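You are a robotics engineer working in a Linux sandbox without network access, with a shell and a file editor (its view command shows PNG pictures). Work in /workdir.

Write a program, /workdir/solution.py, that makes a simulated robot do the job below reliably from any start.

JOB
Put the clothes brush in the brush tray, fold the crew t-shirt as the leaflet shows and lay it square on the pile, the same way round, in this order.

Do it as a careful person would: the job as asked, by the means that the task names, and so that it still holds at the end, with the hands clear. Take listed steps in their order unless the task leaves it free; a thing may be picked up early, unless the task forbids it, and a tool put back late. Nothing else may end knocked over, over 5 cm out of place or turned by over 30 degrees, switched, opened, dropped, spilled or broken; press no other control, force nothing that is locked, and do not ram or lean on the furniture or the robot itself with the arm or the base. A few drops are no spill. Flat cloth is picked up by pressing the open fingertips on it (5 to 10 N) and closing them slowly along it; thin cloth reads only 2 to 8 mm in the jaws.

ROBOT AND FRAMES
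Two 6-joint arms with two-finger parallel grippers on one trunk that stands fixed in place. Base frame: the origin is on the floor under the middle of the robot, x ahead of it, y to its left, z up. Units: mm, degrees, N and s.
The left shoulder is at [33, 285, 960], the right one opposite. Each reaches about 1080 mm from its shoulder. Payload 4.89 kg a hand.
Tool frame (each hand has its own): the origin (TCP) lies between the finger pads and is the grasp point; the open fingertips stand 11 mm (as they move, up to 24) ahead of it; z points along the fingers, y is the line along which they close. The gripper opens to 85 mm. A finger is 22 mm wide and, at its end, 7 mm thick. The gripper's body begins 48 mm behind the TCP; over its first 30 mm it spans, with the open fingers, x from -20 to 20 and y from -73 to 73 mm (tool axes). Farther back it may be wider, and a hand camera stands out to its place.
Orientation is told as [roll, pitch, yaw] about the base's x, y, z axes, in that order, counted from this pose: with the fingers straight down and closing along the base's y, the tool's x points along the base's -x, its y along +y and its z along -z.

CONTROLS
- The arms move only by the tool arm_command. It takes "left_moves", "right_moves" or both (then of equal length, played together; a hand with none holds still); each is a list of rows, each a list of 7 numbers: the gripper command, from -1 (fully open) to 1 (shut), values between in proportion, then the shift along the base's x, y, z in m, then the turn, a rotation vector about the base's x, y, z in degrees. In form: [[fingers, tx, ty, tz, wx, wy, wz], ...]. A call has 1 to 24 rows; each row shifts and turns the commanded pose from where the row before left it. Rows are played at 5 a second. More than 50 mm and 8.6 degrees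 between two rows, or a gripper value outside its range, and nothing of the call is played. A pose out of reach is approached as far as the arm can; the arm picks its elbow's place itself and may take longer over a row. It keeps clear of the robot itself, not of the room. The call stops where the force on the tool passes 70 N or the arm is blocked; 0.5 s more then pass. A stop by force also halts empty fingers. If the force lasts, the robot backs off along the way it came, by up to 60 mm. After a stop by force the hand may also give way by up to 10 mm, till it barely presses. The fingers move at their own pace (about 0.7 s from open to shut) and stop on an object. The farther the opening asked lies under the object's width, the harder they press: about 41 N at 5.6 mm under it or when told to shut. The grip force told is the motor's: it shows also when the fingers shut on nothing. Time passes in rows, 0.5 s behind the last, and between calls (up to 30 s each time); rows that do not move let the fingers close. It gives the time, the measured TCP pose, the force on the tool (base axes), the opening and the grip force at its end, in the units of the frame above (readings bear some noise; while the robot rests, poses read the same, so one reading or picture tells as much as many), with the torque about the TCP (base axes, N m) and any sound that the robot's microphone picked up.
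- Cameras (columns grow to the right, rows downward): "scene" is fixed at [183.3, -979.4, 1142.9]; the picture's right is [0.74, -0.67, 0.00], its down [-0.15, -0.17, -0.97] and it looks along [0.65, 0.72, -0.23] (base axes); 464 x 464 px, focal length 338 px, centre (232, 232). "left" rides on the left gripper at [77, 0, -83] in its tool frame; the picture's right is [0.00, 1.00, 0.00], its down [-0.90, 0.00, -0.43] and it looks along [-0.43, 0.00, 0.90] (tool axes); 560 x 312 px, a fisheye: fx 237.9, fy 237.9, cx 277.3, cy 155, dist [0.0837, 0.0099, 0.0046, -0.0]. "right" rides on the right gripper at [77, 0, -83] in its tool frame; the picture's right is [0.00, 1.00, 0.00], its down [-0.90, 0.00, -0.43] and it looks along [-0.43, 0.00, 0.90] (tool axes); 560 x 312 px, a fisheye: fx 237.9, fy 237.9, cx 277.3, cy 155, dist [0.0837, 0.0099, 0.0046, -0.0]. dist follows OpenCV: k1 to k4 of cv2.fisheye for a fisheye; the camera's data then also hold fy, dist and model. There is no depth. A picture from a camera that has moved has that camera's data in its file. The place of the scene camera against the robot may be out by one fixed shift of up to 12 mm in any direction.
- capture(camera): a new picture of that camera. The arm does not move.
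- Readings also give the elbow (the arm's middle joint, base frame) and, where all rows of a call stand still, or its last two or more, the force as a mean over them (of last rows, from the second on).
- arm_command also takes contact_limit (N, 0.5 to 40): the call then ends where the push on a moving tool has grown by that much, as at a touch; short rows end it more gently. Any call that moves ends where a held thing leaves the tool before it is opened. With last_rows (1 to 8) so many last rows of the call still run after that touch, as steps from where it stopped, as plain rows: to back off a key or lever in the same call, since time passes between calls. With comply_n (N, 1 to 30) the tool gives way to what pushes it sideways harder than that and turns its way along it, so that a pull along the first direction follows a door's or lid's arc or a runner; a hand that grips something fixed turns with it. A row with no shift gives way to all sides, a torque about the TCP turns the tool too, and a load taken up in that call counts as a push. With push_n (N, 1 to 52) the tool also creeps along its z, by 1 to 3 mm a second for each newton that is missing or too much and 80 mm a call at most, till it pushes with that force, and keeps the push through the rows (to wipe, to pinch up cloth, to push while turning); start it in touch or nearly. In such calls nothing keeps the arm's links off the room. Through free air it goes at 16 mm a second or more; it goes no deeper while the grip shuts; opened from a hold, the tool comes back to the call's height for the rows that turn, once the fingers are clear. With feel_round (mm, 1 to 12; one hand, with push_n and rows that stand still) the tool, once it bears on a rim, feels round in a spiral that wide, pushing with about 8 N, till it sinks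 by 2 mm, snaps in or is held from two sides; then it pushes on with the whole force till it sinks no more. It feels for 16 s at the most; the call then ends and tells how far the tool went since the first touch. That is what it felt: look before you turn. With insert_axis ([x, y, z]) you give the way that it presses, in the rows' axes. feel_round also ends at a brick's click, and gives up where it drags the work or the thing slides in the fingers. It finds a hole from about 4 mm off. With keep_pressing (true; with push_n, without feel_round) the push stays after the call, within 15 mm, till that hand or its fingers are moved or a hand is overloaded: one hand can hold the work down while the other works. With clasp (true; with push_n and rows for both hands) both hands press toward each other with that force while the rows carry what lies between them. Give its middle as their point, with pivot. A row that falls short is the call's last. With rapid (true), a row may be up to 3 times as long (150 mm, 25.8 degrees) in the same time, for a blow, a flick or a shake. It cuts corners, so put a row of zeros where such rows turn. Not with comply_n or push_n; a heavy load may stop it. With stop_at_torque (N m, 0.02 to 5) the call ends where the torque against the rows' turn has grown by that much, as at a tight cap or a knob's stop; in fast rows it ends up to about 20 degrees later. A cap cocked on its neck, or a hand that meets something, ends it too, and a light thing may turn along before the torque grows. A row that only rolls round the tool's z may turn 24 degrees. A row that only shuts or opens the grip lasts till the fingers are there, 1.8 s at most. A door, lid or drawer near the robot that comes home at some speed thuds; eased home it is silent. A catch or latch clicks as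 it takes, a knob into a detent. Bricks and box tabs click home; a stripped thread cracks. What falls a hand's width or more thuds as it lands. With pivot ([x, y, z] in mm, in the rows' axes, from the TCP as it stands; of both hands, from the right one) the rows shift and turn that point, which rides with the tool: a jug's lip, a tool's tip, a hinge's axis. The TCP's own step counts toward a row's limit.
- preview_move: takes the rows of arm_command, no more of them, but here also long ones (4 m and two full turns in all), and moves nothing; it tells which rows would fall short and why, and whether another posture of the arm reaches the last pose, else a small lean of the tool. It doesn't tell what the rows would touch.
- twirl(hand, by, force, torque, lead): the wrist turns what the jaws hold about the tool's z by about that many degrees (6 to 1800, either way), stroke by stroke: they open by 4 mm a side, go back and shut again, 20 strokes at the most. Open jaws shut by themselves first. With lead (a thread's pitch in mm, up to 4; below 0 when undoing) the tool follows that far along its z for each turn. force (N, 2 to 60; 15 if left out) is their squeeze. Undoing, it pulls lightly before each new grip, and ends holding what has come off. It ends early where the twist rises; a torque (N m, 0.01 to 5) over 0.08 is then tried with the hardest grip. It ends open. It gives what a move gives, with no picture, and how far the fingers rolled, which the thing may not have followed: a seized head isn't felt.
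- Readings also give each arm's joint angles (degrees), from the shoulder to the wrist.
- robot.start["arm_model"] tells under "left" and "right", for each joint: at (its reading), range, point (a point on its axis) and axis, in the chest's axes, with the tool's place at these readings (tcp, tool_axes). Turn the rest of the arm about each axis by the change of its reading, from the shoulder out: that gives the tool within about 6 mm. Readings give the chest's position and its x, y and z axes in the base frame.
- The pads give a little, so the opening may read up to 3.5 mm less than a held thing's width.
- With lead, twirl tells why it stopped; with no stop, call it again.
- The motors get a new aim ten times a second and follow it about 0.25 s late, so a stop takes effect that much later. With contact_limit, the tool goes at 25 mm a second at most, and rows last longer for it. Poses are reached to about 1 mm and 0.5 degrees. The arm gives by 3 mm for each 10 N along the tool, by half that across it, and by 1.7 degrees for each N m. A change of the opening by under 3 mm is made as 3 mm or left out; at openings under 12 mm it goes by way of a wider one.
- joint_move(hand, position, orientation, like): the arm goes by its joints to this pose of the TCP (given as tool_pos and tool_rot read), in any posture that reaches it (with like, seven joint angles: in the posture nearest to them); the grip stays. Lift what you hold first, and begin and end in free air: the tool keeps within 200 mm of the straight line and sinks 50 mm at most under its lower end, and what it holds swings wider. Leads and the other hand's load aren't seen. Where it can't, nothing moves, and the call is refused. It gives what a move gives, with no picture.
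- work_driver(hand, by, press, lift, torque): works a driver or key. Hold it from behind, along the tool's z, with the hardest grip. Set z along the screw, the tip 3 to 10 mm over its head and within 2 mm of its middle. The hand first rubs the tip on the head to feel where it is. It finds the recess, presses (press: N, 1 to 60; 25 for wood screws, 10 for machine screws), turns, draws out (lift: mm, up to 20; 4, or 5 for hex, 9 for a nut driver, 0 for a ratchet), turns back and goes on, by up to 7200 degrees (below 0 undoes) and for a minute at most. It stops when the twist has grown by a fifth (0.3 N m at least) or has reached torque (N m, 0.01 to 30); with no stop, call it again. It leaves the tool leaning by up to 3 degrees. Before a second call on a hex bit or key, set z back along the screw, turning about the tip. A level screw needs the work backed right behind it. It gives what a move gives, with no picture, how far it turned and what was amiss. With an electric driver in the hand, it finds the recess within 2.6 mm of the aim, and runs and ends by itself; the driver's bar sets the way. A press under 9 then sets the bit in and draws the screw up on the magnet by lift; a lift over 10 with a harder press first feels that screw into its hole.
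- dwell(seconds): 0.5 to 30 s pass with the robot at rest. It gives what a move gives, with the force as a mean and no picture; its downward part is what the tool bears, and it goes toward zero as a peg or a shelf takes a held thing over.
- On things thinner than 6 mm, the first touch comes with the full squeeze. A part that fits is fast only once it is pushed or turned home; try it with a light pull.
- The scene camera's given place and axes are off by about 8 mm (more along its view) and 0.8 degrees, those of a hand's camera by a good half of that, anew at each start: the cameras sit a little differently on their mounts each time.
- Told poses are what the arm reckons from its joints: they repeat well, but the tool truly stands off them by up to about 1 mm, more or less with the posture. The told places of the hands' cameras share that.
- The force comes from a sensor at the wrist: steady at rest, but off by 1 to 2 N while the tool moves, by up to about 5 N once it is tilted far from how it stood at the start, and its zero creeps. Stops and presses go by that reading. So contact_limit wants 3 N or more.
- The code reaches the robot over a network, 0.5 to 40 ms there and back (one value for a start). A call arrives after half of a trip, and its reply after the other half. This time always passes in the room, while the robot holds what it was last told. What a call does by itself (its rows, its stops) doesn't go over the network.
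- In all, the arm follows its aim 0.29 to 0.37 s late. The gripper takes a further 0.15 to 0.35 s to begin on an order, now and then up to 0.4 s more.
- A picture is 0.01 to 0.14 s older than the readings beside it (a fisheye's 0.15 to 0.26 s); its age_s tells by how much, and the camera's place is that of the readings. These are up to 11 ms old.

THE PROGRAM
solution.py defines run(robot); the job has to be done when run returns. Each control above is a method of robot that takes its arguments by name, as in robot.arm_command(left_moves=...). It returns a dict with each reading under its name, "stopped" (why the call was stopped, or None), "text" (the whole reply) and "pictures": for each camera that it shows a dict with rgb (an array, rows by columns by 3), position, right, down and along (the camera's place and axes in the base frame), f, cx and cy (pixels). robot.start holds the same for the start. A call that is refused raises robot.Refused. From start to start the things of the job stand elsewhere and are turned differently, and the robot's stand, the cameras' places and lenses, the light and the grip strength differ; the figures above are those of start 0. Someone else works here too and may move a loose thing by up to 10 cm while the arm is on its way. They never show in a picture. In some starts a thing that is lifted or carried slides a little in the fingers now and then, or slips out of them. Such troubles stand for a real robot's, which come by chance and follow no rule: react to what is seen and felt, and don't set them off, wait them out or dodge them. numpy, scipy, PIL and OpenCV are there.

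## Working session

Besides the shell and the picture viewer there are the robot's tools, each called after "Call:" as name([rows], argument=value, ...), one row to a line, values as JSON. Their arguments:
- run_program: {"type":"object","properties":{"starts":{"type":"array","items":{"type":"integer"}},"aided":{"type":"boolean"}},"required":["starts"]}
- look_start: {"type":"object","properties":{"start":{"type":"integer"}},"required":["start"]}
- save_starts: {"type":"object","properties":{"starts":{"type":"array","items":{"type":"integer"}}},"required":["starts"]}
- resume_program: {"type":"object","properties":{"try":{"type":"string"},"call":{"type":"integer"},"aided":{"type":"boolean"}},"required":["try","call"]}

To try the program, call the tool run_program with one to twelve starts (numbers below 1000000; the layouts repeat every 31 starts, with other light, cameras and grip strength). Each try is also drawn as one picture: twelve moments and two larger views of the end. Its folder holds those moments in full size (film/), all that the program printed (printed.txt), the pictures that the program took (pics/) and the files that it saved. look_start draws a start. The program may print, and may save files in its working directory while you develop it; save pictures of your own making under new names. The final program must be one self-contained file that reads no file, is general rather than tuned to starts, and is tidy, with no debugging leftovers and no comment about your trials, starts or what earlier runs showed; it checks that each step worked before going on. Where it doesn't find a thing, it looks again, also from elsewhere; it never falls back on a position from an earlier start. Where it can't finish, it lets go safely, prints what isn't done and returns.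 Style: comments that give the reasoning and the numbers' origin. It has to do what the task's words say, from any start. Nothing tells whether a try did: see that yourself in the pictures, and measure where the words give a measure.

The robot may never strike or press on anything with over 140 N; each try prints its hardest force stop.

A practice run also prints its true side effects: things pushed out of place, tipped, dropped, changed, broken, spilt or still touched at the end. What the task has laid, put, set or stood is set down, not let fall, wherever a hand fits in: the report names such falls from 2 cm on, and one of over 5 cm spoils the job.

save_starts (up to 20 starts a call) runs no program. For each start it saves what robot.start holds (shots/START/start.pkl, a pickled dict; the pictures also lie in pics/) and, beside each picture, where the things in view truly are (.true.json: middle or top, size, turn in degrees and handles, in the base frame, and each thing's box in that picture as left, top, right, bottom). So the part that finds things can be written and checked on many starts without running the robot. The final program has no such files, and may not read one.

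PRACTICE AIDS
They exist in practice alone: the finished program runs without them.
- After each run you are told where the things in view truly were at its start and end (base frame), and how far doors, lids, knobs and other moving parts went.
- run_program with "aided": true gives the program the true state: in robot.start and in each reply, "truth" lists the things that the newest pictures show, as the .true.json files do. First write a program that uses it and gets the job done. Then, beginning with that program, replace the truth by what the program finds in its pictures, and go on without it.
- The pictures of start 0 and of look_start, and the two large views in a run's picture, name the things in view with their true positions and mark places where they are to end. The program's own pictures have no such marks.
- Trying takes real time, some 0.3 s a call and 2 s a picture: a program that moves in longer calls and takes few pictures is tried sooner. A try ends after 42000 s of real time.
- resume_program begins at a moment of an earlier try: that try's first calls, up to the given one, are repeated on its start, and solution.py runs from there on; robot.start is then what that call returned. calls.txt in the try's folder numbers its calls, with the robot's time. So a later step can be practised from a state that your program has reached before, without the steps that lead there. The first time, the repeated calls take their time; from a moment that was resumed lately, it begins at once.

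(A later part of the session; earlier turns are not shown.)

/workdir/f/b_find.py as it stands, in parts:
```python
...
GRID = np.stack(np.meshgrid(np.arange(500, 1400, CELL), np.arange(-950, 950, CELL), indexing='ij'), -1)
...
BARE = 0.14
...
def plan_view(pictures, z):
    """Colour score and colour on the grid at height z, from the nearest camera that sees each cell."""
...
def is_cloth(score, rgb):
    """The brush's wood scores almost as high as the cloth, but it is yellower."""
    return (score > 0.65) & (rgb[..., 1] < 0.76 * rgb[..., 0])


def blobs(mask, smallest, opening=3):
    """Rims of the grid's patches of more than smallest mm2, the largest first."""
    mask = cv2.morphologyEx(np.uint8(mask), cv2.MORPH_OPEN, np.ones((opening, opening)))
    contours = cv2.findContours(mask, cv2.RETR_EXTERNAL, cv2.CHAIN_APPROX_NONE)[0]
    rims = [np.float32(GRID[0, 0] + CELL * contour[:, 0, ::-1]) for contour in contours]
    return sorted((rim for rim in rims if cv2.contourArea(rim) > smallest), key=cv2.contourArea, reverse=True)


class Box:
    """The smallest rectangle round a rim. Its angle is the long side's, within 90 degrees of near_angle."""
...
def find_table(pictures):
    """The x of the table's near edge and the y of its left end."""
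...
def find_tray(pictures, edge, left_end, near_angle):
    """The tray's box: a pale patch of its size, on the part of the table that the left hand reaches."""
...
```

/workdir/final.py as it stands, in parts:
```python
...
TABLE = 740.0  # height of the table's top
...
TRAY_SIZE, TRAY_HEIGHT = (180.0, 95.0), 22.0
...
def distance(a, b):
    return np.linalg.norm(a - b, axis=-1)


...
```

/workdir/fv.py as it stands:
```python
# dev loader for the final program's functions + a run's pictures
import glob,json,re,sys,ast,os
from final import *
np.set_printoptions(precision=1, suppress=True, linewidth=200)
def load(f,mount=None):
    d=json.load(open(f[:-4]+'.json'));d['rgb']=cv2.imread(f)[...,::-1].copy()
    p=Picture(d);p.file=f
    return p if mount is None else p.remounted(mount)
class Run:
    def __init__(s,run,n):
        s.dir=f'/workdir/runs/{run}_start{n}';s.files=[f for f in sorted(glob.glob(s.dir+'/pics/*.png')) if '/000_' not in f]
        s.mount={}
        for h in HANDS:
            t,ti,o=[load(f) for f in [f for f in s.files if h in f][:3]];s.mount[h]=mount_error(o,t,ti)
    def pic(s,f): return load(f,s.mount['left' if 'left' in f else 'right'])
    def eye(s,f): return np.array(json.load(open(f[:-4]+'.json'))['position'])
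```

```bash
cd /workdir && cat > ttray2.py <<'E'
from fv import *
cases=[('027',2035,'024_right'),('030',3010,'024_right'),('030',3010,'041_right'),('030',3015,'024_right'),('030',3020,'024_right'),('030',3015,'058_left'),('030',3015,'064_left'),('030',3015,'065_right'),('030',3024,'158_left'),('027',2021,'144_left'),('030',3020,'149_left')]
ims=[]
for run,s,n in cases:
    R=Run(run,s);edge,le=find_table([R.pic(f) for f in [f for f in R.files if 'scene' not in f][4:6]]);P=R.pic(f'{R.dir}/pics/{n}.png')
    t=find_tray([P],edge,le,90)
    score, rgb = plan_view([P], TABLE + 0.7 * TRAY_HEIGHT)
    pale = (score > BARE + 0.02) & ~is_cloth(score, rgb) & (rgb[..., 2] > 0.45 * np.median(rgb[score < BARE][:, 2]))
    pale &= (GRID[..., 0] > edge + 8) & (GRID[..., 1] < le - 14)
    m=cv2.morphologyEx(np.uint8(pale), cv2.MORPH_CLOSE, np.ones((5, 5)))
    for rim in blobs(m,8000,7):
        if distance(Box(rim).centre,t.centre)<15:
            print(s,n,'area',cv2.contourArea(rim),'own/hull %.2f'%(cv2.contourArea(rim)/cv2.contourArea(cv2.convexHull(rim))),'hull fill %.2f'%t.filled)
    i,j=np.int32((t.centre-GRID[0,0])/2);sl=np.s_[i-55:i+55,j-60:j+60]
    ims.append(np.vstack([np.uint8(np.clip(np.nan_to_num(rgb[sl][...,::-1]),0,255)),np.dstack([m[sl]*255]*3)]))
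cv2.imwrite('v/a.png',np.hstack([cv2.resize(i,(120,220)) for i in ims]))
E
python ttray2.py
```

```text
2035 024_right area 12220.0 own/hull 0.91 hull fill 0.82
3010 024_right area 11270.0 own/hull 0.87 hull fill 0.78
3010 041_right area 12426.0 own/hull 0.89 hull fill 0.77
3015 024_right area 9388.0 own/hull 0.70 hull fill 0.79
3020 024_right area 13210.0 own/hull 0.86 hull fill 0.80
3015 058_left area 12448.0 own/hull 0.70 hull fill 0.98
3015 064_left area 12150.0 own/hull 0.68 hull fill 0.98
3015 065_right area 10942.0 own/hull 0.63 hull fill 0.82
3024 158_left area 11740.0 own/hull 0.77 hull fill 0.96
2021 144_left area 11210.0 own/hull 0.82 hull fill 0.87
3020 149_left area 10918.0 own/hull 0.77 hull fill 0.99
```

View /workdir/v/a.png

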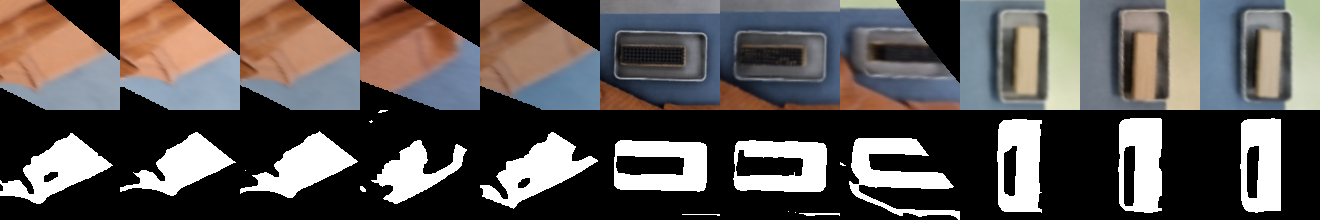

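```bash
cd /workdir; cat mkf.sh; wc -l f/*.py; cat f/a_core.py
```

```text
cd /workdir; cat f/a_core.py f/b_find.py f/c_arms.py f/d_job.py > final.py; cat final.py "$@" > solution.py
  320 f/a_core.py
  234 f/b_find.py
  202 f/c_arms.py
  728 f/d_job.py
 1484 total
"""Put the clothes brush in its tray, fold the t-shirt as the leaflet shows and lay it on the pile.

The shirt lies heaped, face up, with its hem thrown over its chest. It is taken by a cuff and a hem
corner, hung in front of the table and drawn back over the edge, which leaves it face down with the
collar to the left. The sides are folded in, then the hem. The packet is lifted by its crease,
turned, and laid on the pile with its collar on top and at the same end as the others'.

The spread shirt needs the tray's place, and the left hand does not reach the pile where it stands,
so both are slid aside for a while and slid back at the end.

Things are found in the hand cameras' pictures. Units are mm, degrees and N in the base frame;
"far" and "near" are told from the robot.
"""
import copy
import math
from contextlib import suppress
from dataclasses import astuple, dataclass, replace

import cv2
import numpy as np
from scipy.optimize import least_squares
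from scipy.spatial.transform import Rotation

HANDS = ('left', 'right')

# Measured sizes of the workplace and its things.
TABLE = 740.0  # height of the table's top
BRUSH_SIZE, BRUSH_HEIGHT = (130.0, 42.0), 33.0
TRAY_SIZE, TRAY_HEIGHT = (180.0, 95.0), 22.0
PILE_WIDTH, PILE_LENGTH, PILE_TOP = 286.0, 372.0, TABLE + 39

# From the leaflet: the folded shirt's size, and how far it may be off in size or place.
FOLDED_WIDTH, FOLDED_LENGTH, TOLERANCE = 290.0, 360.0, 25.0


class GiveUp(Exception):
    """A step cannot be finished."""


class Slipped(GiveUp):
    """A hand has lost what it held."""


def vec(*values):
    return np.array(values, float)


UP = vec(0, 0, 1)


def heading(degrees):
    return vec(math.cos(math.radians(degrees)), math.sin(math.radians(degrees)))


def bearing(direction):
    return math.degrees(math.atan2(direction[1], direction[0]))


def distance(a, b):
    return np.linalg.norm(a - b, axis=-1)


def at(xy, z):
    """The point or points xy at the height z."""
    xy = np.asarray(xy, float)[..., :2]
    return np.concatenate([xy, np.broadcast_to(z, xy.shape[:-1])[..., None]], -1)


def mirrored(point, a, b):
    """Where a fold along the line from a to b takes the point."""
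    along = (b - a) / distance(a, b)
    return 2 * (a + along * ((point - a) @ along)) - point


# ------------------------------------------------------------------ the shirt's shapes

@dataclass
class Frame:
    """Places on a shirt: u across it, v down from the line through the collar's two points.

    The angle is the bearing from hem to collar. While the shirt is folded, with its collar to the
    left, u grows toward its far side.
    """
    x: float
    y: float
    angle: float

    @staticmethod
    def about(place, point, angle):
        """The frame at this angle whose point (u, v) lies at place."""
        return Frame(*place[:2] - Frame(0, 0, angle)(*point), angle)

    @property
    def pose(self):
        return self.x, self.y, self.angle

    @property
    def up(self):
        return heading(self.angle)

    @property
    def across(self):
        return heading(self.angle - 90)

    def __call__(self, u, v):
        return vec(self.x, self.y) + np.multiply.outer(u, self.across) - np.multiply.outer(v, self.up)

    def of(self, xy):
        offset = np.asarray(xy)[..., :2] - (self.x, self.y)
        return vec(offset @ self.across, -offset @ self.up)

    def moved(self, x, y, angle):
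        return replace(self, x=x, y=y, angle=angle)


# The flat shirt's pattern as (u, v), measured on it; the other half is its mirror image.
LENGTH, HALF_WIDTH = 680.0, 248.0
NECKLINE = [(0, 21), (35, 18), (60, 11), (78, 0), (92, 15)]
SHOULDER, CUFF_TOP, CUFF_LOW, ARMPIT = (207, 62), (365, 148), (297, 272), (HALF_WIDTH, 255)
TOP_EDGE = [*NECKLINE, (145, 37), SHOULDER, CUFF_TOP]
MIDDLE = (0, 190)  # of a shirt on the pile


def top_edge(u):
    return float(np.interp(abs(u), *zip(*TOP_EDGE)))


def shoulders(far, near):
    """The shirt's top edge from u = far to u = near."""
    return [(far, top_edge(far)), *NECKLINE[:0:-1], *[(-u, v) for u, v in NECKLINE], (near, top_edge(near))]


# Each shape below is a stage of the work. Its corners go round it anticlockwise, and its fields
# are what is measured in pictures: mostly the u of a side at its top and its lower end.

@dataclass
class Neck(Frame):
    """The collar and one shoulder, as they show at the heap's rim."""
    droop: float

    def corners(self):
        return [NECKLINE[3], NECKLINE[1], *[(-u, v) for u, v in NECKLINE], (-SHOULDER[0], SHOULDER[1] + self.droop)]


@dataclass
class Unfolded(Frame):
    """The shirt's hem, far side and shoulders; the near side still hangs over the table's edge."""
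    far_top: float
    far_end: float
    length: float

    def corners(self):
        return [(-HALF_WIDTH, self.length), (self.far_end, self.length), (self.far_top, ARMPIT[1]),
                *shoulders(SHOULDER[0], -SHOULDER[0])]


@dataclass
class HalfFolded(Frame):
    """The far side is folded in. The near sleeve lies off the pattern by cuff_out and cuff_down."""
    far_top: float
    far_end: float
    near_end: float
    length: float
    cuff_out: float
    cuff_down: float

    def cuff(self, corner):
        return -corner[0] - self.cuff_out, corner[1] + self.cuff_down

    def corners(self):
        return [(self.far_end, self.length), *shoulders(self.far_top, -SHOULDER[0]), self.cuff(CUFF_TOP),
                self.cuff(CUFF_LOW), (-ARMPIT[0], ARMPIT[1]), (self.near_end, self.length), (self.far_end, self.length)]


@dataclass
class Folded(Frame):
    """Both sides are folded in. The lower end is the hem or, once that is folded up, the crease."""
    far_top: float
    far_end: float
    near_top: float
    near_end: float
    far_length: float
    near_length: float

    @property
    def widths(self):
        return vec(self.far_top - self.near_top, self.far_end - self.near_end)

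    @property
    def length(self):
        return (self.far_length + self.near_length) / 2

    def corners(self):
        return [(self.far_end, self.far_length), *shoulders(self.far_top, self.near_top),
                (self.near_end, self.near_length), (self.far_end, self.far_length)]


@dataclass
class CollarEnd(Frame):
    """What shows of the folded sides while the hem is held up."""
    far_top: float
    near_top: float

    def corners(self):
        return [(self.far_top, 110), *shoulders(self.far_top, self.near_top), (self.near_top, 110)]


def outline(shape):
    return shape(*np.transpose(shape.corners()))


def over(pile, xy, margin):
    """Whether xy lies on the pile or within margin of it."""
    u, v = pile.of(xy)
    return (np.abs(u) < PILE_WIDTH / 2 + margin) & (np.abs(v - PILE_LENGTH / 2 + 5) < PILE_LENGTH / 2 + margin)


# ------------------------------------------------------------------ pictures

class Picture:
    """A hand camera's picture with a colour score: 0 on the blue table, 1 on the orange cloth."""

    def __init__(self, data):
        self.data = data
        self.axes = np.transpose([data['right'], data['down'], data['along']])
        self.eye = vec(*data['position'])
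        self.rgb = cv2.GaussianBlur(data['rgb'].astype(np.float32), (0, 0), 0.6)
        red, green, blue = np.moveaxis(self.rgb, -1, 0)
        # A ratio of colours is the same in light and shade. Its two ends are taken from the picture
        # itself, so the colour cast drops out; the usual values stand in for one that doesn't show.
        warmth = (red - blue) / (red + blue + 6)
        lit = self.rgb.max(-1) > 50
        cold = warmth[lit & (warmth < -0.07)]
        warm = warmth[lit & (warmth > 0.35) & (green < 0.75 * red)]
        table = np.median(cold) if cold.size > 500 else -0.22
        cloth = np.median(warm) if warm.size > 500 else 0.58
        self.score = ((warmth - table) / (cloth - table)).astype(np.float32)

    def remounted(self, mount):
        """The same picture from a camera turned (3 angles) and shifted (3 lengths) in its own axes."""
        other = copy.copy(self)
        other.axes = self.axes @ Rotation.from_rotvec(mount[:3], degrees=True).as_matrix()
        other.eye = self.eye + self.axes @ mount[3:]
        return other

    def pixel(self, points):
        """Column and row of points in the base frame, by OpenCV's fisheye model."""
        data = self.data
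        x, y, z = np.moveaxis((np.asarray(points, float) - self.eye) @ self.axes, -1, 0)
        radius = np.maximum(np.hypot(x, y), 1e-9)
        angle = np.arctan2(radius, z)
        scale = angle * np.polyval([*data['dist'][::-1], 1], angle ** 2) / radius
        return np.stack([data['cx'] + data['f'] * x * scale, data['cy'] + data['fy'] * y * scale], -1)

    def sample(self, image, points):
        """The image's values at a 2-D array of points; NaN outside the picture."""
        pixels = self.pixel(points).astype(np.float32)
        return cv2.remap(image, pixels[..., 0], pixels[..., 1], cv2.INTER_LINEAR,
                         borderMode=cv2.BORDER_CONSTANT, borderValue=[math.nan] * 3)

    def shading(self, points):
        """Brightness of the cloth at the points, as a logarithm so that exposure drops out."""
        return self.sample(np.log(self.rgb[..., 0] + 20), points)


def edge_offsets(picture, points, normals, z, span):
    """How far along each normal, within span, cloth gives way to bare table (NaN where it doesn't)."""
    steps = np.arange(-span - 9, span + 10, 1.0)
    score = picture.sample(picture.score, at(points[:, None] + steps[:, None] * normals[:, None], z))
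    # An edge counts only with clear cloth 9 mm before it and clear table 9 mm behind it,
    # which rules out the fingers, the tray and the floor.
    before, inner, outer, after = score[:, :-19], score[:, 9:-10], score[:, 10:-9], score[:, 19:]
    hit = (before > 0.7) & (inner >= 0.5) & (outer < 0.5) & (after < 0.2)
    offsets = np.where(hit, steps[9:-10] + (inner - 0.5) / np.maximum(inner - outer, 1e-6), np.inf)
    nearest = offsets[np.arange(len(points)), np.abs(offsets).argmin(1)]
    return np.where(np.isfinite(nearest), nearest, np.nan)


def along_outline(shape, counts):
    """Points on the shape's sides, so many on each, and their outward normals."""
    corners, points, normals = outline(shape), [], []
    for a, b, count in zip(corners, corners[1:], counts):
        along = (b - a) / distance(a, b)
        points.append(a + (np.arange(count)[:, None] + 0.5) / max(count, 1) * (b - a))
        normals.append(np.tile([along[1], -along[0]], (count, 1)))
    return np.concatenate(points), np.concatenate(normals)


def fit_outline(pictures, guess, doubt, z, spans=(60, 45, 30, 20, 14, 14), within=6, hidden=None):
    """Fit a shape to the cloth's edges, which are looked for within ever smaller spans.

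    doubt tells how far each field of the guess may be out. Returns the shape and the share of its
    outline that lies within so many mm of an edge. hidden tells where no edge can show; up to half
    of the outline is excused for that.
    """
    shape, start, doubt = type(guess), vec(*astuple(guess)), vec(*doubt)
    fields = start.copy()
    corners = outline(guess)
    counts = np.ceil(distance(corners[1:], corners[:-1]) / 6).astype(int)
    for span in spans:
        points, normals = along_outline(shape(*fields), counts)
        slopes = np.stack([((along_outline(shape(*fields + nudge), counts)[0] - points) * normals).sum(1) / 0.1
                           for nudge in np.eye(len(fields)) * 0.1], 1)
        # The nearer camera has the say on each point: it sees finer and looks less from the side.
        offsets = np.stack([edge_offsets(picture, points, normals, z, span) for picture in pictures])
        nearness = np.stack([distance(at(points, z), picture.eye) ** -4 for picture in pictures])
        nearness = nearness / nearness.max(0) * np.isfinite(offsets)
        offset = np.nansum(offsets * nearness, 0) / np.maximum(nearness.sum(0), 1e-9)
        in_view = ~hidden(points) if hidden else np.full(len(points), True)
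        seen = in_view & (nearness.sum(0) > 0)
        # Least squares with Cauchy weights. Neighbours on a wavy edge err together, so a point
        # counts as if it were good to 10 mm only.
        step = np.zeros(len(fields))
        for _ in range(5):
            weights = seen / (1 + ((offset - slopes @ step) / (span / 4)) ** 2) / 10 ** 2
            step = np.linalg.solve(slopes.T @ (slopes * weights[:, None]) + np.diag(doubt ** -2),
                                   slopes.T @ (weights * offset) + (start - fields) / doubt ** 2)
        fields += step
    matched = seen & (np.abs(offset - slopes @ step) < within)
    return shape(*fields), matched.sum() / max(in_view.sum(), len(points) / 2)
```

```bash
cd /workdir; cat f/b_find.py
```

```text
# ------------------------------------------------------------------ finding things

# Pictures are laid onto a level grid that covers all the table within the arms' reach.
CELL = 2.0
GRID = np.stack(np.meshgrid(np.arange(500, 1400, CELL), np.arange(-950, 950, CELL), indexing='ij'), -1)

# Where the hand's own fingers and body show in its camera's picture, in pixels.
FINGERS = [[(135, 178), (215, 178), (215, 312), (0, 312)], [(345, 178), (425, 178), (560, 312), (345, 312)],
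           [(0, 292), (560, 292), (560, 312), (0, 312)]]

# Colour scores: the table stays under BARE in light and shade; the grey tray lies just over it.
BARE = 0.14


def unhidden(picture, points):
    free = np.ones(picture.score.shape, np.float32)
    for corners in FINGERS:
        cv2.fillPoly(free, [np.int32(corners)], 0)
    return picture.sample(free, points) > 0.99


def common_spots(first, second):
    """Details of the cloth as each of two pictures, taken from one place, puts them on the table."""
    z = TABLE + 15
    points = at(GRID, z)
    views, both = [], np.uint8(distance(GRID, first.eye[:2]) < 650)
    for picture in (first, second):
        grey = np.nan_to_num(picture.shading(points))
        detail = cv2.GaussianBlur(grey, (0, 0), 1) - cv2.GaussianBlur(grey, (0, 0), 6)
        views.append(np.uint8(np.clip(128 + 350 * detail, 0, 255)))
        both &= unhidden(picture, points)
    cloth = cv2.dilate(np.uint8(first.sample(first.score, points) > 0.8), np.ones((9, 9)))
    here = cv2.goodFeaturesToTrack(views[0], 150, 0.02, 6, mask=cv2.erode(both, np.ones((27, 27))) & cloth, blockSize=9)
    if here is None or len(here) < 10:
        return np.zeros((2, 0, 3))
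    there, found, _ = cv2.calcOpticalFlowPyrLK(*views, here, None, winSize=(23, 23), maxLevel=2)
    return [at(GRID[0, 0] + CELL * cells[found[:, 0] > 0, 0, ::-1], z) for cells in (here, there)]


def mount_error(first, *others):
    """How a hand camera sits off its told place, from pictures taken with it turned about that place.

    With the right mount, all pictures put a detail at the same spot, and the middle of the jaws
    shows halfway between the two dark fingers.
    """
    pairs = [(other, *common_spots(first, other)) for other in others]
    # Rows 222 to 240 cross the finger pads, and these alone are dark in all of the pictures.
    light = np.max([picture.rgb for picture in (first, *others)], 0).max(-1)[222:240].mean(0)
    dark = np.flatnonzero(light < 0.6 * np.percentile(light[225:330], 20))
    jaw_column = (dark[dark < 277].max(initial=0) + dark[dark > 277].min(initial=554)) / 2
    jaw_middle = first.eye + first.axes @ vec(0, 41, 117)

    def landing(picture, spots, mount):
        eye = picture.eye + picture.axes @ mount[3:]
        rays = (spots - picture.eye) @ Rotation.from_rotvec(picture.axes @ mount[:3], degrees=True).as_matrix().T
        return (eye + rays * (spots[:, 2:] - eye[2]) / rays[:, 2:])[:, :2]

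    def misses(mount):
        """Each miss over its expected size: 3 mm, 0.7 pixels, and the mount's stated play."""
        apart = np.concatenate([landing(first, here, mount) - landing(other, there, mount)
                                for other, here, there in pairs]).ravel() / 3
        off_middle = first.remounted(mount).pixel(jaw_middle)[0] - jaw_column
        return [*apart / np.sqrt(1 + apart ** 2), off_middle / 0.7, *mount / np.repeat([0.35, 4.0], 3)]

    return least_squares(misses, np.zeros(6)).x


def plan_view(pictures, z):
    """Colour score and colour on the grid at height z, from the nearest camera that sees each cell."""
    points = at(GRID, z)
    nearest = np.full(GRID.shape[:2], np.inf)
    score, rgb = np.full(GRID.shape[:2], np.nan, np.float32), np.zeros(points.shape, np.float32)
    for picture in pictures:
        away = distance(GRID, picture.eye[:2])
        better = unhidden(picture, points) & (away < nearest)
        nearest[better] = away[better]
        score[better] = picture.sample(picture.score, points)[better]
        rgb[better] = picture.sample(picture.rgb, points)[better]
    return score, rgb


def is_cloth(score, rgb):
    """The brush's wood scores almost as high as the cloth, but it is yellower."""
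    return (score > 0.65) & (rgb[..., 1] < 0.76 * rgb[..., 0])


def blobs(mask, smallest, opening=3):
    """Rims of the grid's patches of more than smallest mm2, the largest first."""
    mask = cv2.morphologyEx(np.uint8(mask), cv2.MORPH_OPEN, np.ones((opening, opening)))
    contours = cv2.findContours(mask, cv2.RETR_EXTERNAL, cv2.CHAIN_APPROX_NONE)[0]
    rims = [np.float32(GRID[0, 0] + CELL * contour[:, 0, ::-1]) for contour in contours]
    return sorted((rim for rim in rims if cv2.contourArea(rim) > smallest), key=cv2.contourArea, reverse=True)


class Box:
    """The smallest rectangle round a rim. Its angle is the long side's, within 90 degrees of near_angle."""

    def __init__(self, rim, near_angle=0.0):
        centre, (a, b), angle = cv2.minAreaRect(rim)
        self.centre, self.size = vec(*centre), vec(max(a, b), min(a, b)) + CELL
        self.angle = (angle + (0 if a >= b else 90) - near_angle + 90) % 180 - 90 + near_angle
        self.filled = cv2.contourArea(rim) / max(a * b, 1)

    def like(self, size, tolerance):
        """Whether the patch has this size and fills its box at least as an ellipse would."""
        return self.filled > 0.77 and np.all(np.abs(self.size - size) < tolerance)


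def find_table(pictures):
    """The x of the table's near edge and the y of its left end."""
    score, rgb = plan_view(pictures, TABLE)
    top = cv2.morphologyEx(np.uint8((score < BARE) | is_cloth(score, rgb)), cv2.MORPH_OPEN, np.ones((3, 3)))
    patches = blobs(cv2.morphologyEx(top, cv2.MORPH_CLOSE, np.ones((11, 11))), 5e5, 7)
    if not patches:
        return None
    x, y = patches[0].T
    edge = np.median([x[y == column].min() for column in np.unique(y)])
    left_end = np.median([y[x == row].max() for row in np.unique(x[(x > edge) & (x < edge + 300)])])
    return float(edge - CELL), float(left_end + CELL)


def find_tray(pictures, edge, left_end, near_angle):
    """The tray's box: a pale patch of its size, on the part of the table that the left hand reaches."""
    score, rgb = plan_view(pictures, TABLE + 0.7 * TRAY_HEIGHT)
    pale = (score > BARE + 0.02) & ~is_cloth(score, rgb) & (rgb[..., 2] > 0.45 * np.median(rgb[score < BARE][:, 2]))
    pale &= (GRID[..., 0] > edge + 8) & (GRID[..., 1] < left_end - 14)
    for rim in blobs(cv2.morphologyEx(np.uint8(pale), cv2.MORPH_CLOSE, np.ones((5, 5))), 8000, 7):
        # Black bristles against a wall cut a notch into the patch, which its hull closes.
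        box = Box(cv2.convexHull(rim), near_angle)
        # Along the table's left end its outer wall merges with the floor, so the inner one places it.
        if rim[:, 1].max() > left_end - 20 and abs(box.angle - 180) < 20 and 55 < box.size[1] < TRAY_SIZE[1]:
            box.centre += heading(box.angle - 90) * (TRAY_SIZE[1] + 3 - box.size[1]) / 2
            box.size[1] = TRAY_SIZE[1]
        # The walls, seen from the side, add about 5 mm.
        if box.like(vec(*TRAY_SIZE) + 5, 22) and box.centre[0] < edge + 450 and box.centre[1] > left_end - 800:
            return box
    return None


def find_brush(pictures, edge):
    """The middle of the brush's top and the bearing of its length.

    Its wooden back is looked for first, at several colour levels; failing that, wood and black
    bristles together. The surest find wins, and of those the one seen most steeply.
    """
    z = PILE_TOP + BRUSH_HEIGHT
    found = []
    for picture in pictures:
        score, rgb = plan_view([picture], z)
        red, green, blue = np.moveaxis(rgb, -1, 0)
        steep = distance(GRID, picture.eye[:2]) < 1.15 * (picture.eye[2] - z)
        black = rgb.max(-1) < 0.5 * np.median(blue[score < BARE])
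        wood = (green > 0.76 * red) & (green < red) & (red > 90)
        # Each look is a mask, its opening in cells, the size's tolerance, and a penalty in mm.
        looks = [(wood & (score > level), 5, 12, penalty) for level, penalty in ((0.46, 0), (0.41, 10), (0.36, 20))]
        looks += [((green > hue * red) & (score > np.where(black, 0.11, level)), 9, 17, 1000)
                  for hue, level in ((0.7, 0.26), (0.76, 0.36))]
        for mask, opening, tolerance, penalty in looks:
            for box in map(Box, blobs(mask & steep, 1500, opening)):
                # Its length in the picture gives its height to 9 % of the way from the camera.
                ray, shrink = at(box.centre, z) - picture.eye, BRUSH_SIZE[0] / box.size[0]
                height = picture.eye[2] + ray[2] * shrink
                if box.like(vec(*BRUSH_SIZE) / shrink, tolerance) and 40 - 5 * tolerance < height - TABLE < 140:
                    # So it lies on the table or on the pile, unless it is clearly higher.
                    level = min(TABLE + BRUSH_HEIGHT + 2, z, key=lambda level: abs(level - height))
                    height = level if height < level - 0.09 * ray[2] else height
                    top = picture.eye + ray * (height - picture.eye[2]) / ray[2]
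                    if top[0] > edge + 15:
                        found.append((np.hypot(*ray[:2]) + penalty, top, box.angle))
    return min(found, key=lambda item: item[0])[1:] if found else None


def fit_pile(pictures, guess):
    """The pile's frame near the guess. Its edges are rounded: they show 8 mm under its top and 3 mm in."""
    sizes = np.repeat([PILE_WIDTH / 2 - 3, 3 - PILE_WIDTH / 2, PILE_LENGTH - 7], 2)
    pile, share = fit_outline(pictures, Folded(*guess.pose, *sizes), (30, 30, 6, 4, 4, 4, 4, 6, 6),
                              PILE_TOP - 8, spans=(45, 30, 20, 14, 14), within=8)
    return Frame(*pile.pose) if share > 0.55 else None


def find_pile(pictures):
    """The pile's frame. Its collars must point away from the robot for the fit to hold."""
    for box in map(Box, blobs(is_cloth(*plan_view(pictures, PILE_TOP - 8)), 6e4, 5)):
        if box.like((PILE_LENGTH + 10, PILE_WIDTH + 10), 45):
            return fit_pile(pictures, Frame(*box.centre + heading(box.angle) * PILE_LENGTH / 2, box.angle))
    return None


def find_heap(pictures, pile):
    """The rim of the largest patch of cloth beside the pile."""
    heaps = blobs(is_cloth(*plan_view(pictures, TABLE + 4)) & ~over(pile, GRID, 45), 4e4)
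    return heaps[0] if heaps else None


def find_neck(picture, pile):
    """The collar on the heap's rim: one of its points is tried at every place of the rim."""
    heap = find_heap([picture], pile)
    if heap is None:
        return None
    score = np.clip(np.nan_to_num(plan_view([picture], TABLE + 4)[0], nan=0.5), 0, 1)
    best, guess = -1, None
    for angle in range(-60, 61, 4):
        neck = Neck(0, 0, angle, droop=10)
        points, normals = along_outline(neck, [4, 4, 4, 4, 4, 4, 3])
        origins = heap - neck(-NECKLINE[3][0], 0)
        cells = [np.float32((origins[:, None] + points + side * normals - GRID[0, 0]) / CELL) for side in (-5, 5)]
        inside, outside = [cv2.remap(score, each[..., 1], each[..., 0], cv2.INTER_LINEAR).mean(1) for each in cells]
        match = inside - outside
        if match.max() > best:
            best, guess = match.max(), neck.moved(*origins[match.argmax()], angle)
    neck, share = fit_outline([picture], guess, (15, 15, 5, 15), TABLE + 4, spans=(14, 14, 10), within=3)
    return neck if share > 0.85 else None


def chest(picture, frame, z, margin=0):
    """The print on a folded shirt's chest, laid out in the shirt's own frame, without the slow shading."""
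    u, v = np.meshgrid(np.arange(-90 - margin, 91 + margin, CELL), np.arange(90 - margin, 301 + margin, CELL))
    light = picture.shading(at(frame(u, v), z))
    light = np.nan_to_num(light, nan=np.nanmedian(light))
    return cv2.GaussianBlur(light, (0, 0), 0.8) - cv2.GaussianBlur(light, (0, 0), 9)


def find_chest(picture, pattern, guess, z, margin=60):
    """The frame, within margin of the guess, of a folded shirt that lies print up."""
    best, found = -1, guess
    for spins in (np.arange(-18, 19, 3), np.arange(-2, 2.1, 0.5)):
        for frame in [Frame.about(found(*MIDDLE), MIDDLE, found.angle + spin) for spin in spins]:
            matches = cv2.matchTemplate(chest(picture, frame, z, margin), pattern, cv2.TM_CCOEFF_NORMED)
            _, match, _, cell = cv2.minMaxLoc(matches)
            if match > best:
                best, found = match, Frame(*frame(*vec(*cell) * CELL - margin), frame.angle)
    return found if best > 0.5 else None
```

```bash
cd /workdir; cat f/c_arms.py
```

```text
# ------------------------------------------------------------------ the arms

# A hand's pose is (tip, turn): the point between the shut fingertips, and the tool's axes as columns.
TIP = 23.0  # how far that point lies ahead of the TCP
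DOWN = np.diag([-1.0, 1.0, -1.0])  # the tool's axes at zero roll, pitch and yaw
CAMERA = vec(77, 0, -83)  # a hand camera's place in its tool frame
OPEN = 85.0
EMPTY = 0.8  # empty jaws read 0.4 mm at most, and cloth over 1 mm

# From the arm model: where each arm's first two axes cross, and how far from there the elbow's
# two links carry the wrist while they are still a little bent.
BASE = {'left': vec(60, 420, 960), 'right': vec(60, -420, 960)}
REACH = 800.0


def swung(turn, tilt, toward):
    """The turn, with the fingertips swung by tilt toward a bearing."""
    return Rotation.from_rotvec(at(heading(toward - 90), 0.0) * tilt, degrees=True).as_matrix() @ turn


def tool(yaw=0.0, tilt=0.0, toward=0.0):
    """The turn with the fingers down and closing along y, turned by yaw and then swung."""
    return swung(Rotation.from_euler('z', yaw, degrees=True).as_matrix() @ DOWN, tilt, toward)


def stretch(hand, tip, turn):
    """How far the elbow's two links must reach for a pose. The wrist's links are 134, 100 and 242 mm."""
    wrist = np.asarray(tip, float) - (TIP + 242) * turn[:, 2] - BASE[hand]
    offset = math.degrees(math.asin(134 / max(np.hypot(*wrist[:2]), 135)))
    normal = at(heading(bearing(wrist) + (offset if hand == 'left' else -offset) + 90), 0.0)
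    link = np.cross(turn[:, 2], normal)
    return np.linalg.norm(wrist - normal * (wrist @ normal) - 100 * link / np.linalg.norm(link))


def first_in_reach(hand, tip, turns, reach):
    """The first of the turns with which the hand reaches tip; failing that, the one that comes nearest."""
    return min(turns, key=lambda turn: max(stretch(hand, tip, turn), reach))


def outward(hand, tip):
    """The bearing of the arm's plane, which the wrist's offset sets about 8 degrees beside the tip."""
    return bearing(tip[:2] - BASE[hand][:2]) + (8 if hand == 'left' else -8)


def leaning(hand, tip, yaw, toward=None, least=0):
    """The most upright turn that reaches tip. Fingers that point away from the shoulder reach farther."""
    toward = outward(hand, tip) if toward is None else toward
    return first_in_reach(hand, tip, [tool(yaw, tilt, toward) for tilt in range(least, 62, 2)], REACH - 2)


def pitched(hand, tip, yaw, lean, pitch):
    """The turn with this lean in the plane of the pads, tipped out of it as near to pitch as the reach allows."""
    pitches = sorted(range(-56, 57, 2), key=lambda value: abs(value - pitch))
    return first_in_reach(hand, tip, [swung(tool(yaw, lean, yaw), value, yaw + 90) for value in pitches], REACH)


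def eased(hand, tip, turn):
    """The turn, with the fingers swung away from the shoulder if the arm would otherwise fall short."""
    return first_in_reach(hand, tip, [swung(turn, tilt, bearing(tip - BASE[hand])) for tilt in range(26)], REACH + 8)


def roll(hand, tip, turn):
    """The hand's yaw counted from its arm's direction; the wrist cannot take this past 180 degrees."""
    *_, z, w = Rotation.from_matrix(turn @ DOWN).as_quat()
    return (2 * math.degrees(math.atan2(z, w)) - bearing(tip - BASE[hand]) + 180) % 360 - 180


def eye_at(eye, yaw=0.0, tilt=7.5, aside=0.0):
    """The goal that puts a hand's camera at eye. It then looks 25 degrees and tilt ahead of straight down."""
    turn = swung(tool(yaw, tilt, yaw), aside, yaw + 90)
    return eye - turn @ CAMERA + TIP * turn[:, 2], turn, OPEN


# Clear of the table's things, and each hand out of the other's way.
REST = {'left': (vec(560, 560, 1080), tool(), OPEN), 'right': (vec(560, -620, 1080), tool(), OPEN)}


class Arms:
    """Moves of the hands to poses in the base frame, and their readings."""

    def __init__(self, robot):
        self.robot, self.now = robot, robot.start
        self.aim = {hand: self.measured(hand) for hand in HANDS}
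        self.jaw = dict.fromkeys(HANDS, OPEN)
        self.mount = {hand: np.zeros(6) for hand in HANDS}

    def measured(self, hand):
        turn = Rotation.from_euler('xyz', self.now[hand + '_tool_rot'], degrees=True).as_matrix() @ DOWN
        return vec(*self.now[hand + '_tool_pos']) + TIP * turn[:, 2], turn

    def tip(self, hand):
        return self.aim[hand][0].copy()

    def turn(self, hand):
        return self.aim[hand][1]

    def gap(self, hand):
        return self.now[hand + '_finger_gap']

    def holds(self, hand):
        return self.jaw[hand] == 0 and self.gap(hand) > EMPTY

    def push(self, hand):
        """The upward force on the hand."""
        return self.now[hand + '_ft_force'][2]

    def picture(self, hand):
        return Picture(self.robot.capture(camera=hand)['pictures'][hand]).remounted(self.mount[hand])

    def legs(self, ways, hands, step):
        """The ways with nothing left open, each with the length of its rows.

        Where a wrist has far to turn, a pose is put in halfway so that it goes round the free side.
        """
        legs, aim, jaw = [], dict(self.aim), dict(self.jaw)
        for way in ways:
            goals, halfway, far_round = {}, {}, False
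            for hand in hands:
                tip, turn, gap = (*way.get(hand, ()), None, None, None)[:3]
                tip = aim[hand][0] if tip is None else np.asarray(tip, float)
                turn = eased(hand, tip, aim[hand][1] if turn is None else turn)
                jaw[hand] = jaw[hand] if gap is None else gap
                rolls, middle = (roll(hand, *aim[hand]), roll(hand, tip, turn)), (tip + aim[hand][0]) / 2
                far_round |= np.ptp(rolls) > 140
                goals[hand] = halfway[hand] = tip, turn, jaw[hand]
                if hand in way:
                    yaw = np.mean(rolls) + bearing(middle - BASE[hand])
                    halfway[hand] = middle, leaning(hand, middle, yaw), jaw[hand]
                aim[hand] = tip, turn
            legs += [(poses, way.get('step', step)) for poses in ([halfway, goals] if far_round else [goals])]
        return legs

    def rows(self, legs, hands):
        """Each hand's rows for the legs, and the leg that each row belongs to. A row may turn 8.6 degrees."""
        rows, owners = {hand: [] for hand in hands}, []
        for index, (poses, step) in enumerate(legs):
            count, changes = 1, {}
            for hand, (tip, turn, gap) in poses.items():
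                old_tip, old_turn = self.aim[hand]
                shift = tip - old_tip - TIP * (turn[:, 2] - old_turn[:, 2])
                spin = Rotation.from_matrix(turn @ old_turn.T).as_rotvec(degrees=True)
                count = max(count, math.ceil(np.linalg.norm(shift) / step), math.ceil(np.linalg.norm(spin) / 8.4))
                self.aim[hand], self.jaw[hand], changes[hand] = (tip, turn), gap, vec(*shift / 1000, *spin)
            for hand, change in changes.items():
                rows[hand] += [[1 - 2 * self.jaw[hand] / OPEN, *(change / count).tolist()]] * count
            owners += [index] * count
        return rows, owners

    def command(self, rows, options):
        """Play rows. Returns why they were stopped, or None."""
        try:
            self.now = self.robot.arm_command(**{hand + '_moves': moves for hand, moves in rows.items()}, **options)
        except self.robot.Refused as refusal:
            # A call that is broken off on its way leaves the hands somewhere along it.
            if 'may have moved' not in str(refusal):
                raise
            self.now = {**self.robot.dwell(seconds=0.5), 'stopped': 'broken off'}
        return self.now['stopped']

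    def play(self, legs, hands, batch, options):
        """Play the legs, so many rows a call. Returns the legs that are not finished, and why."""
        starts = {hand: tip - TIP * turn[:, 2] for hand, (tip, turn) in self.aim.items()}
        rows, owners = self.rows(legs, hands)
        tracks = {hand: starts[hand] + 1000 * np.cumsum(rows[hand], 0)[:, 1:4] for hand in hands}
        for part in np.array_split(np.arange(len(owners)), math.ceil(len(owners) / batch)):
            stop = self.command({hand: rows[hand][part[0]:part[-1] + 1] for hand in hands}, options)
            off = np.max([distance(tracks[hand][part], self.now[hand + '_tool_pos']) for hand in hands], 0)
            # The arm gives 3 mm for 10 N, so it has fallen short only if it is off by a good deal more.
            if stop or off[-1] > 9:
                left = legs[owners[part[off.argmin()]]:]
                self.aim.update({hand: self.measured(hand) for hand in hands})
                self.jaw.update({hand: gap for hand, (_, _, gap) in left[0][0].items()})
                return left, stop
        return [], None

    def move(self, *ways, step=45.0, batch=14, **options):
        """Go through the ways in straight lines, step mm a row (a way may bring its own 'step').

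        A way maps a hand to (tip, turn, gap); what is None or left out stays as it is. Returns
        whether a contact_limit ended the move. Gives up if it cannot be finished.
        """
        hands = [hand for hand in HANDS if any(hand in way for way in ways)]
        legs = self.legs(ways, hands, step)
        for _ in range(3):
            legs, stop = self.play(legs, hands, batch, options)
            if not legs:
                return False
            if stop and 'left the tool' in stop:
                # Settling pleats can read like a lost load: the jaws tell, once they have had time to shut.
                self.now = self.robot.dwell(seconds=1.0)
                if any(self.jaw[hand] == 0 and not self.holds(hand) for hand in hands):
                    raise Slipped('a hand lost what it held')
            elif stop and stop != 'broken off':
                if 'contact_limit' in options:
                    return True
                raise GiveUp(stop)
        raise GiveUp('a hand did not get to its place')

    def set_jaws(self, hands, gap):
        self.move({hand: (None, None, gap) for hand in hands})
```

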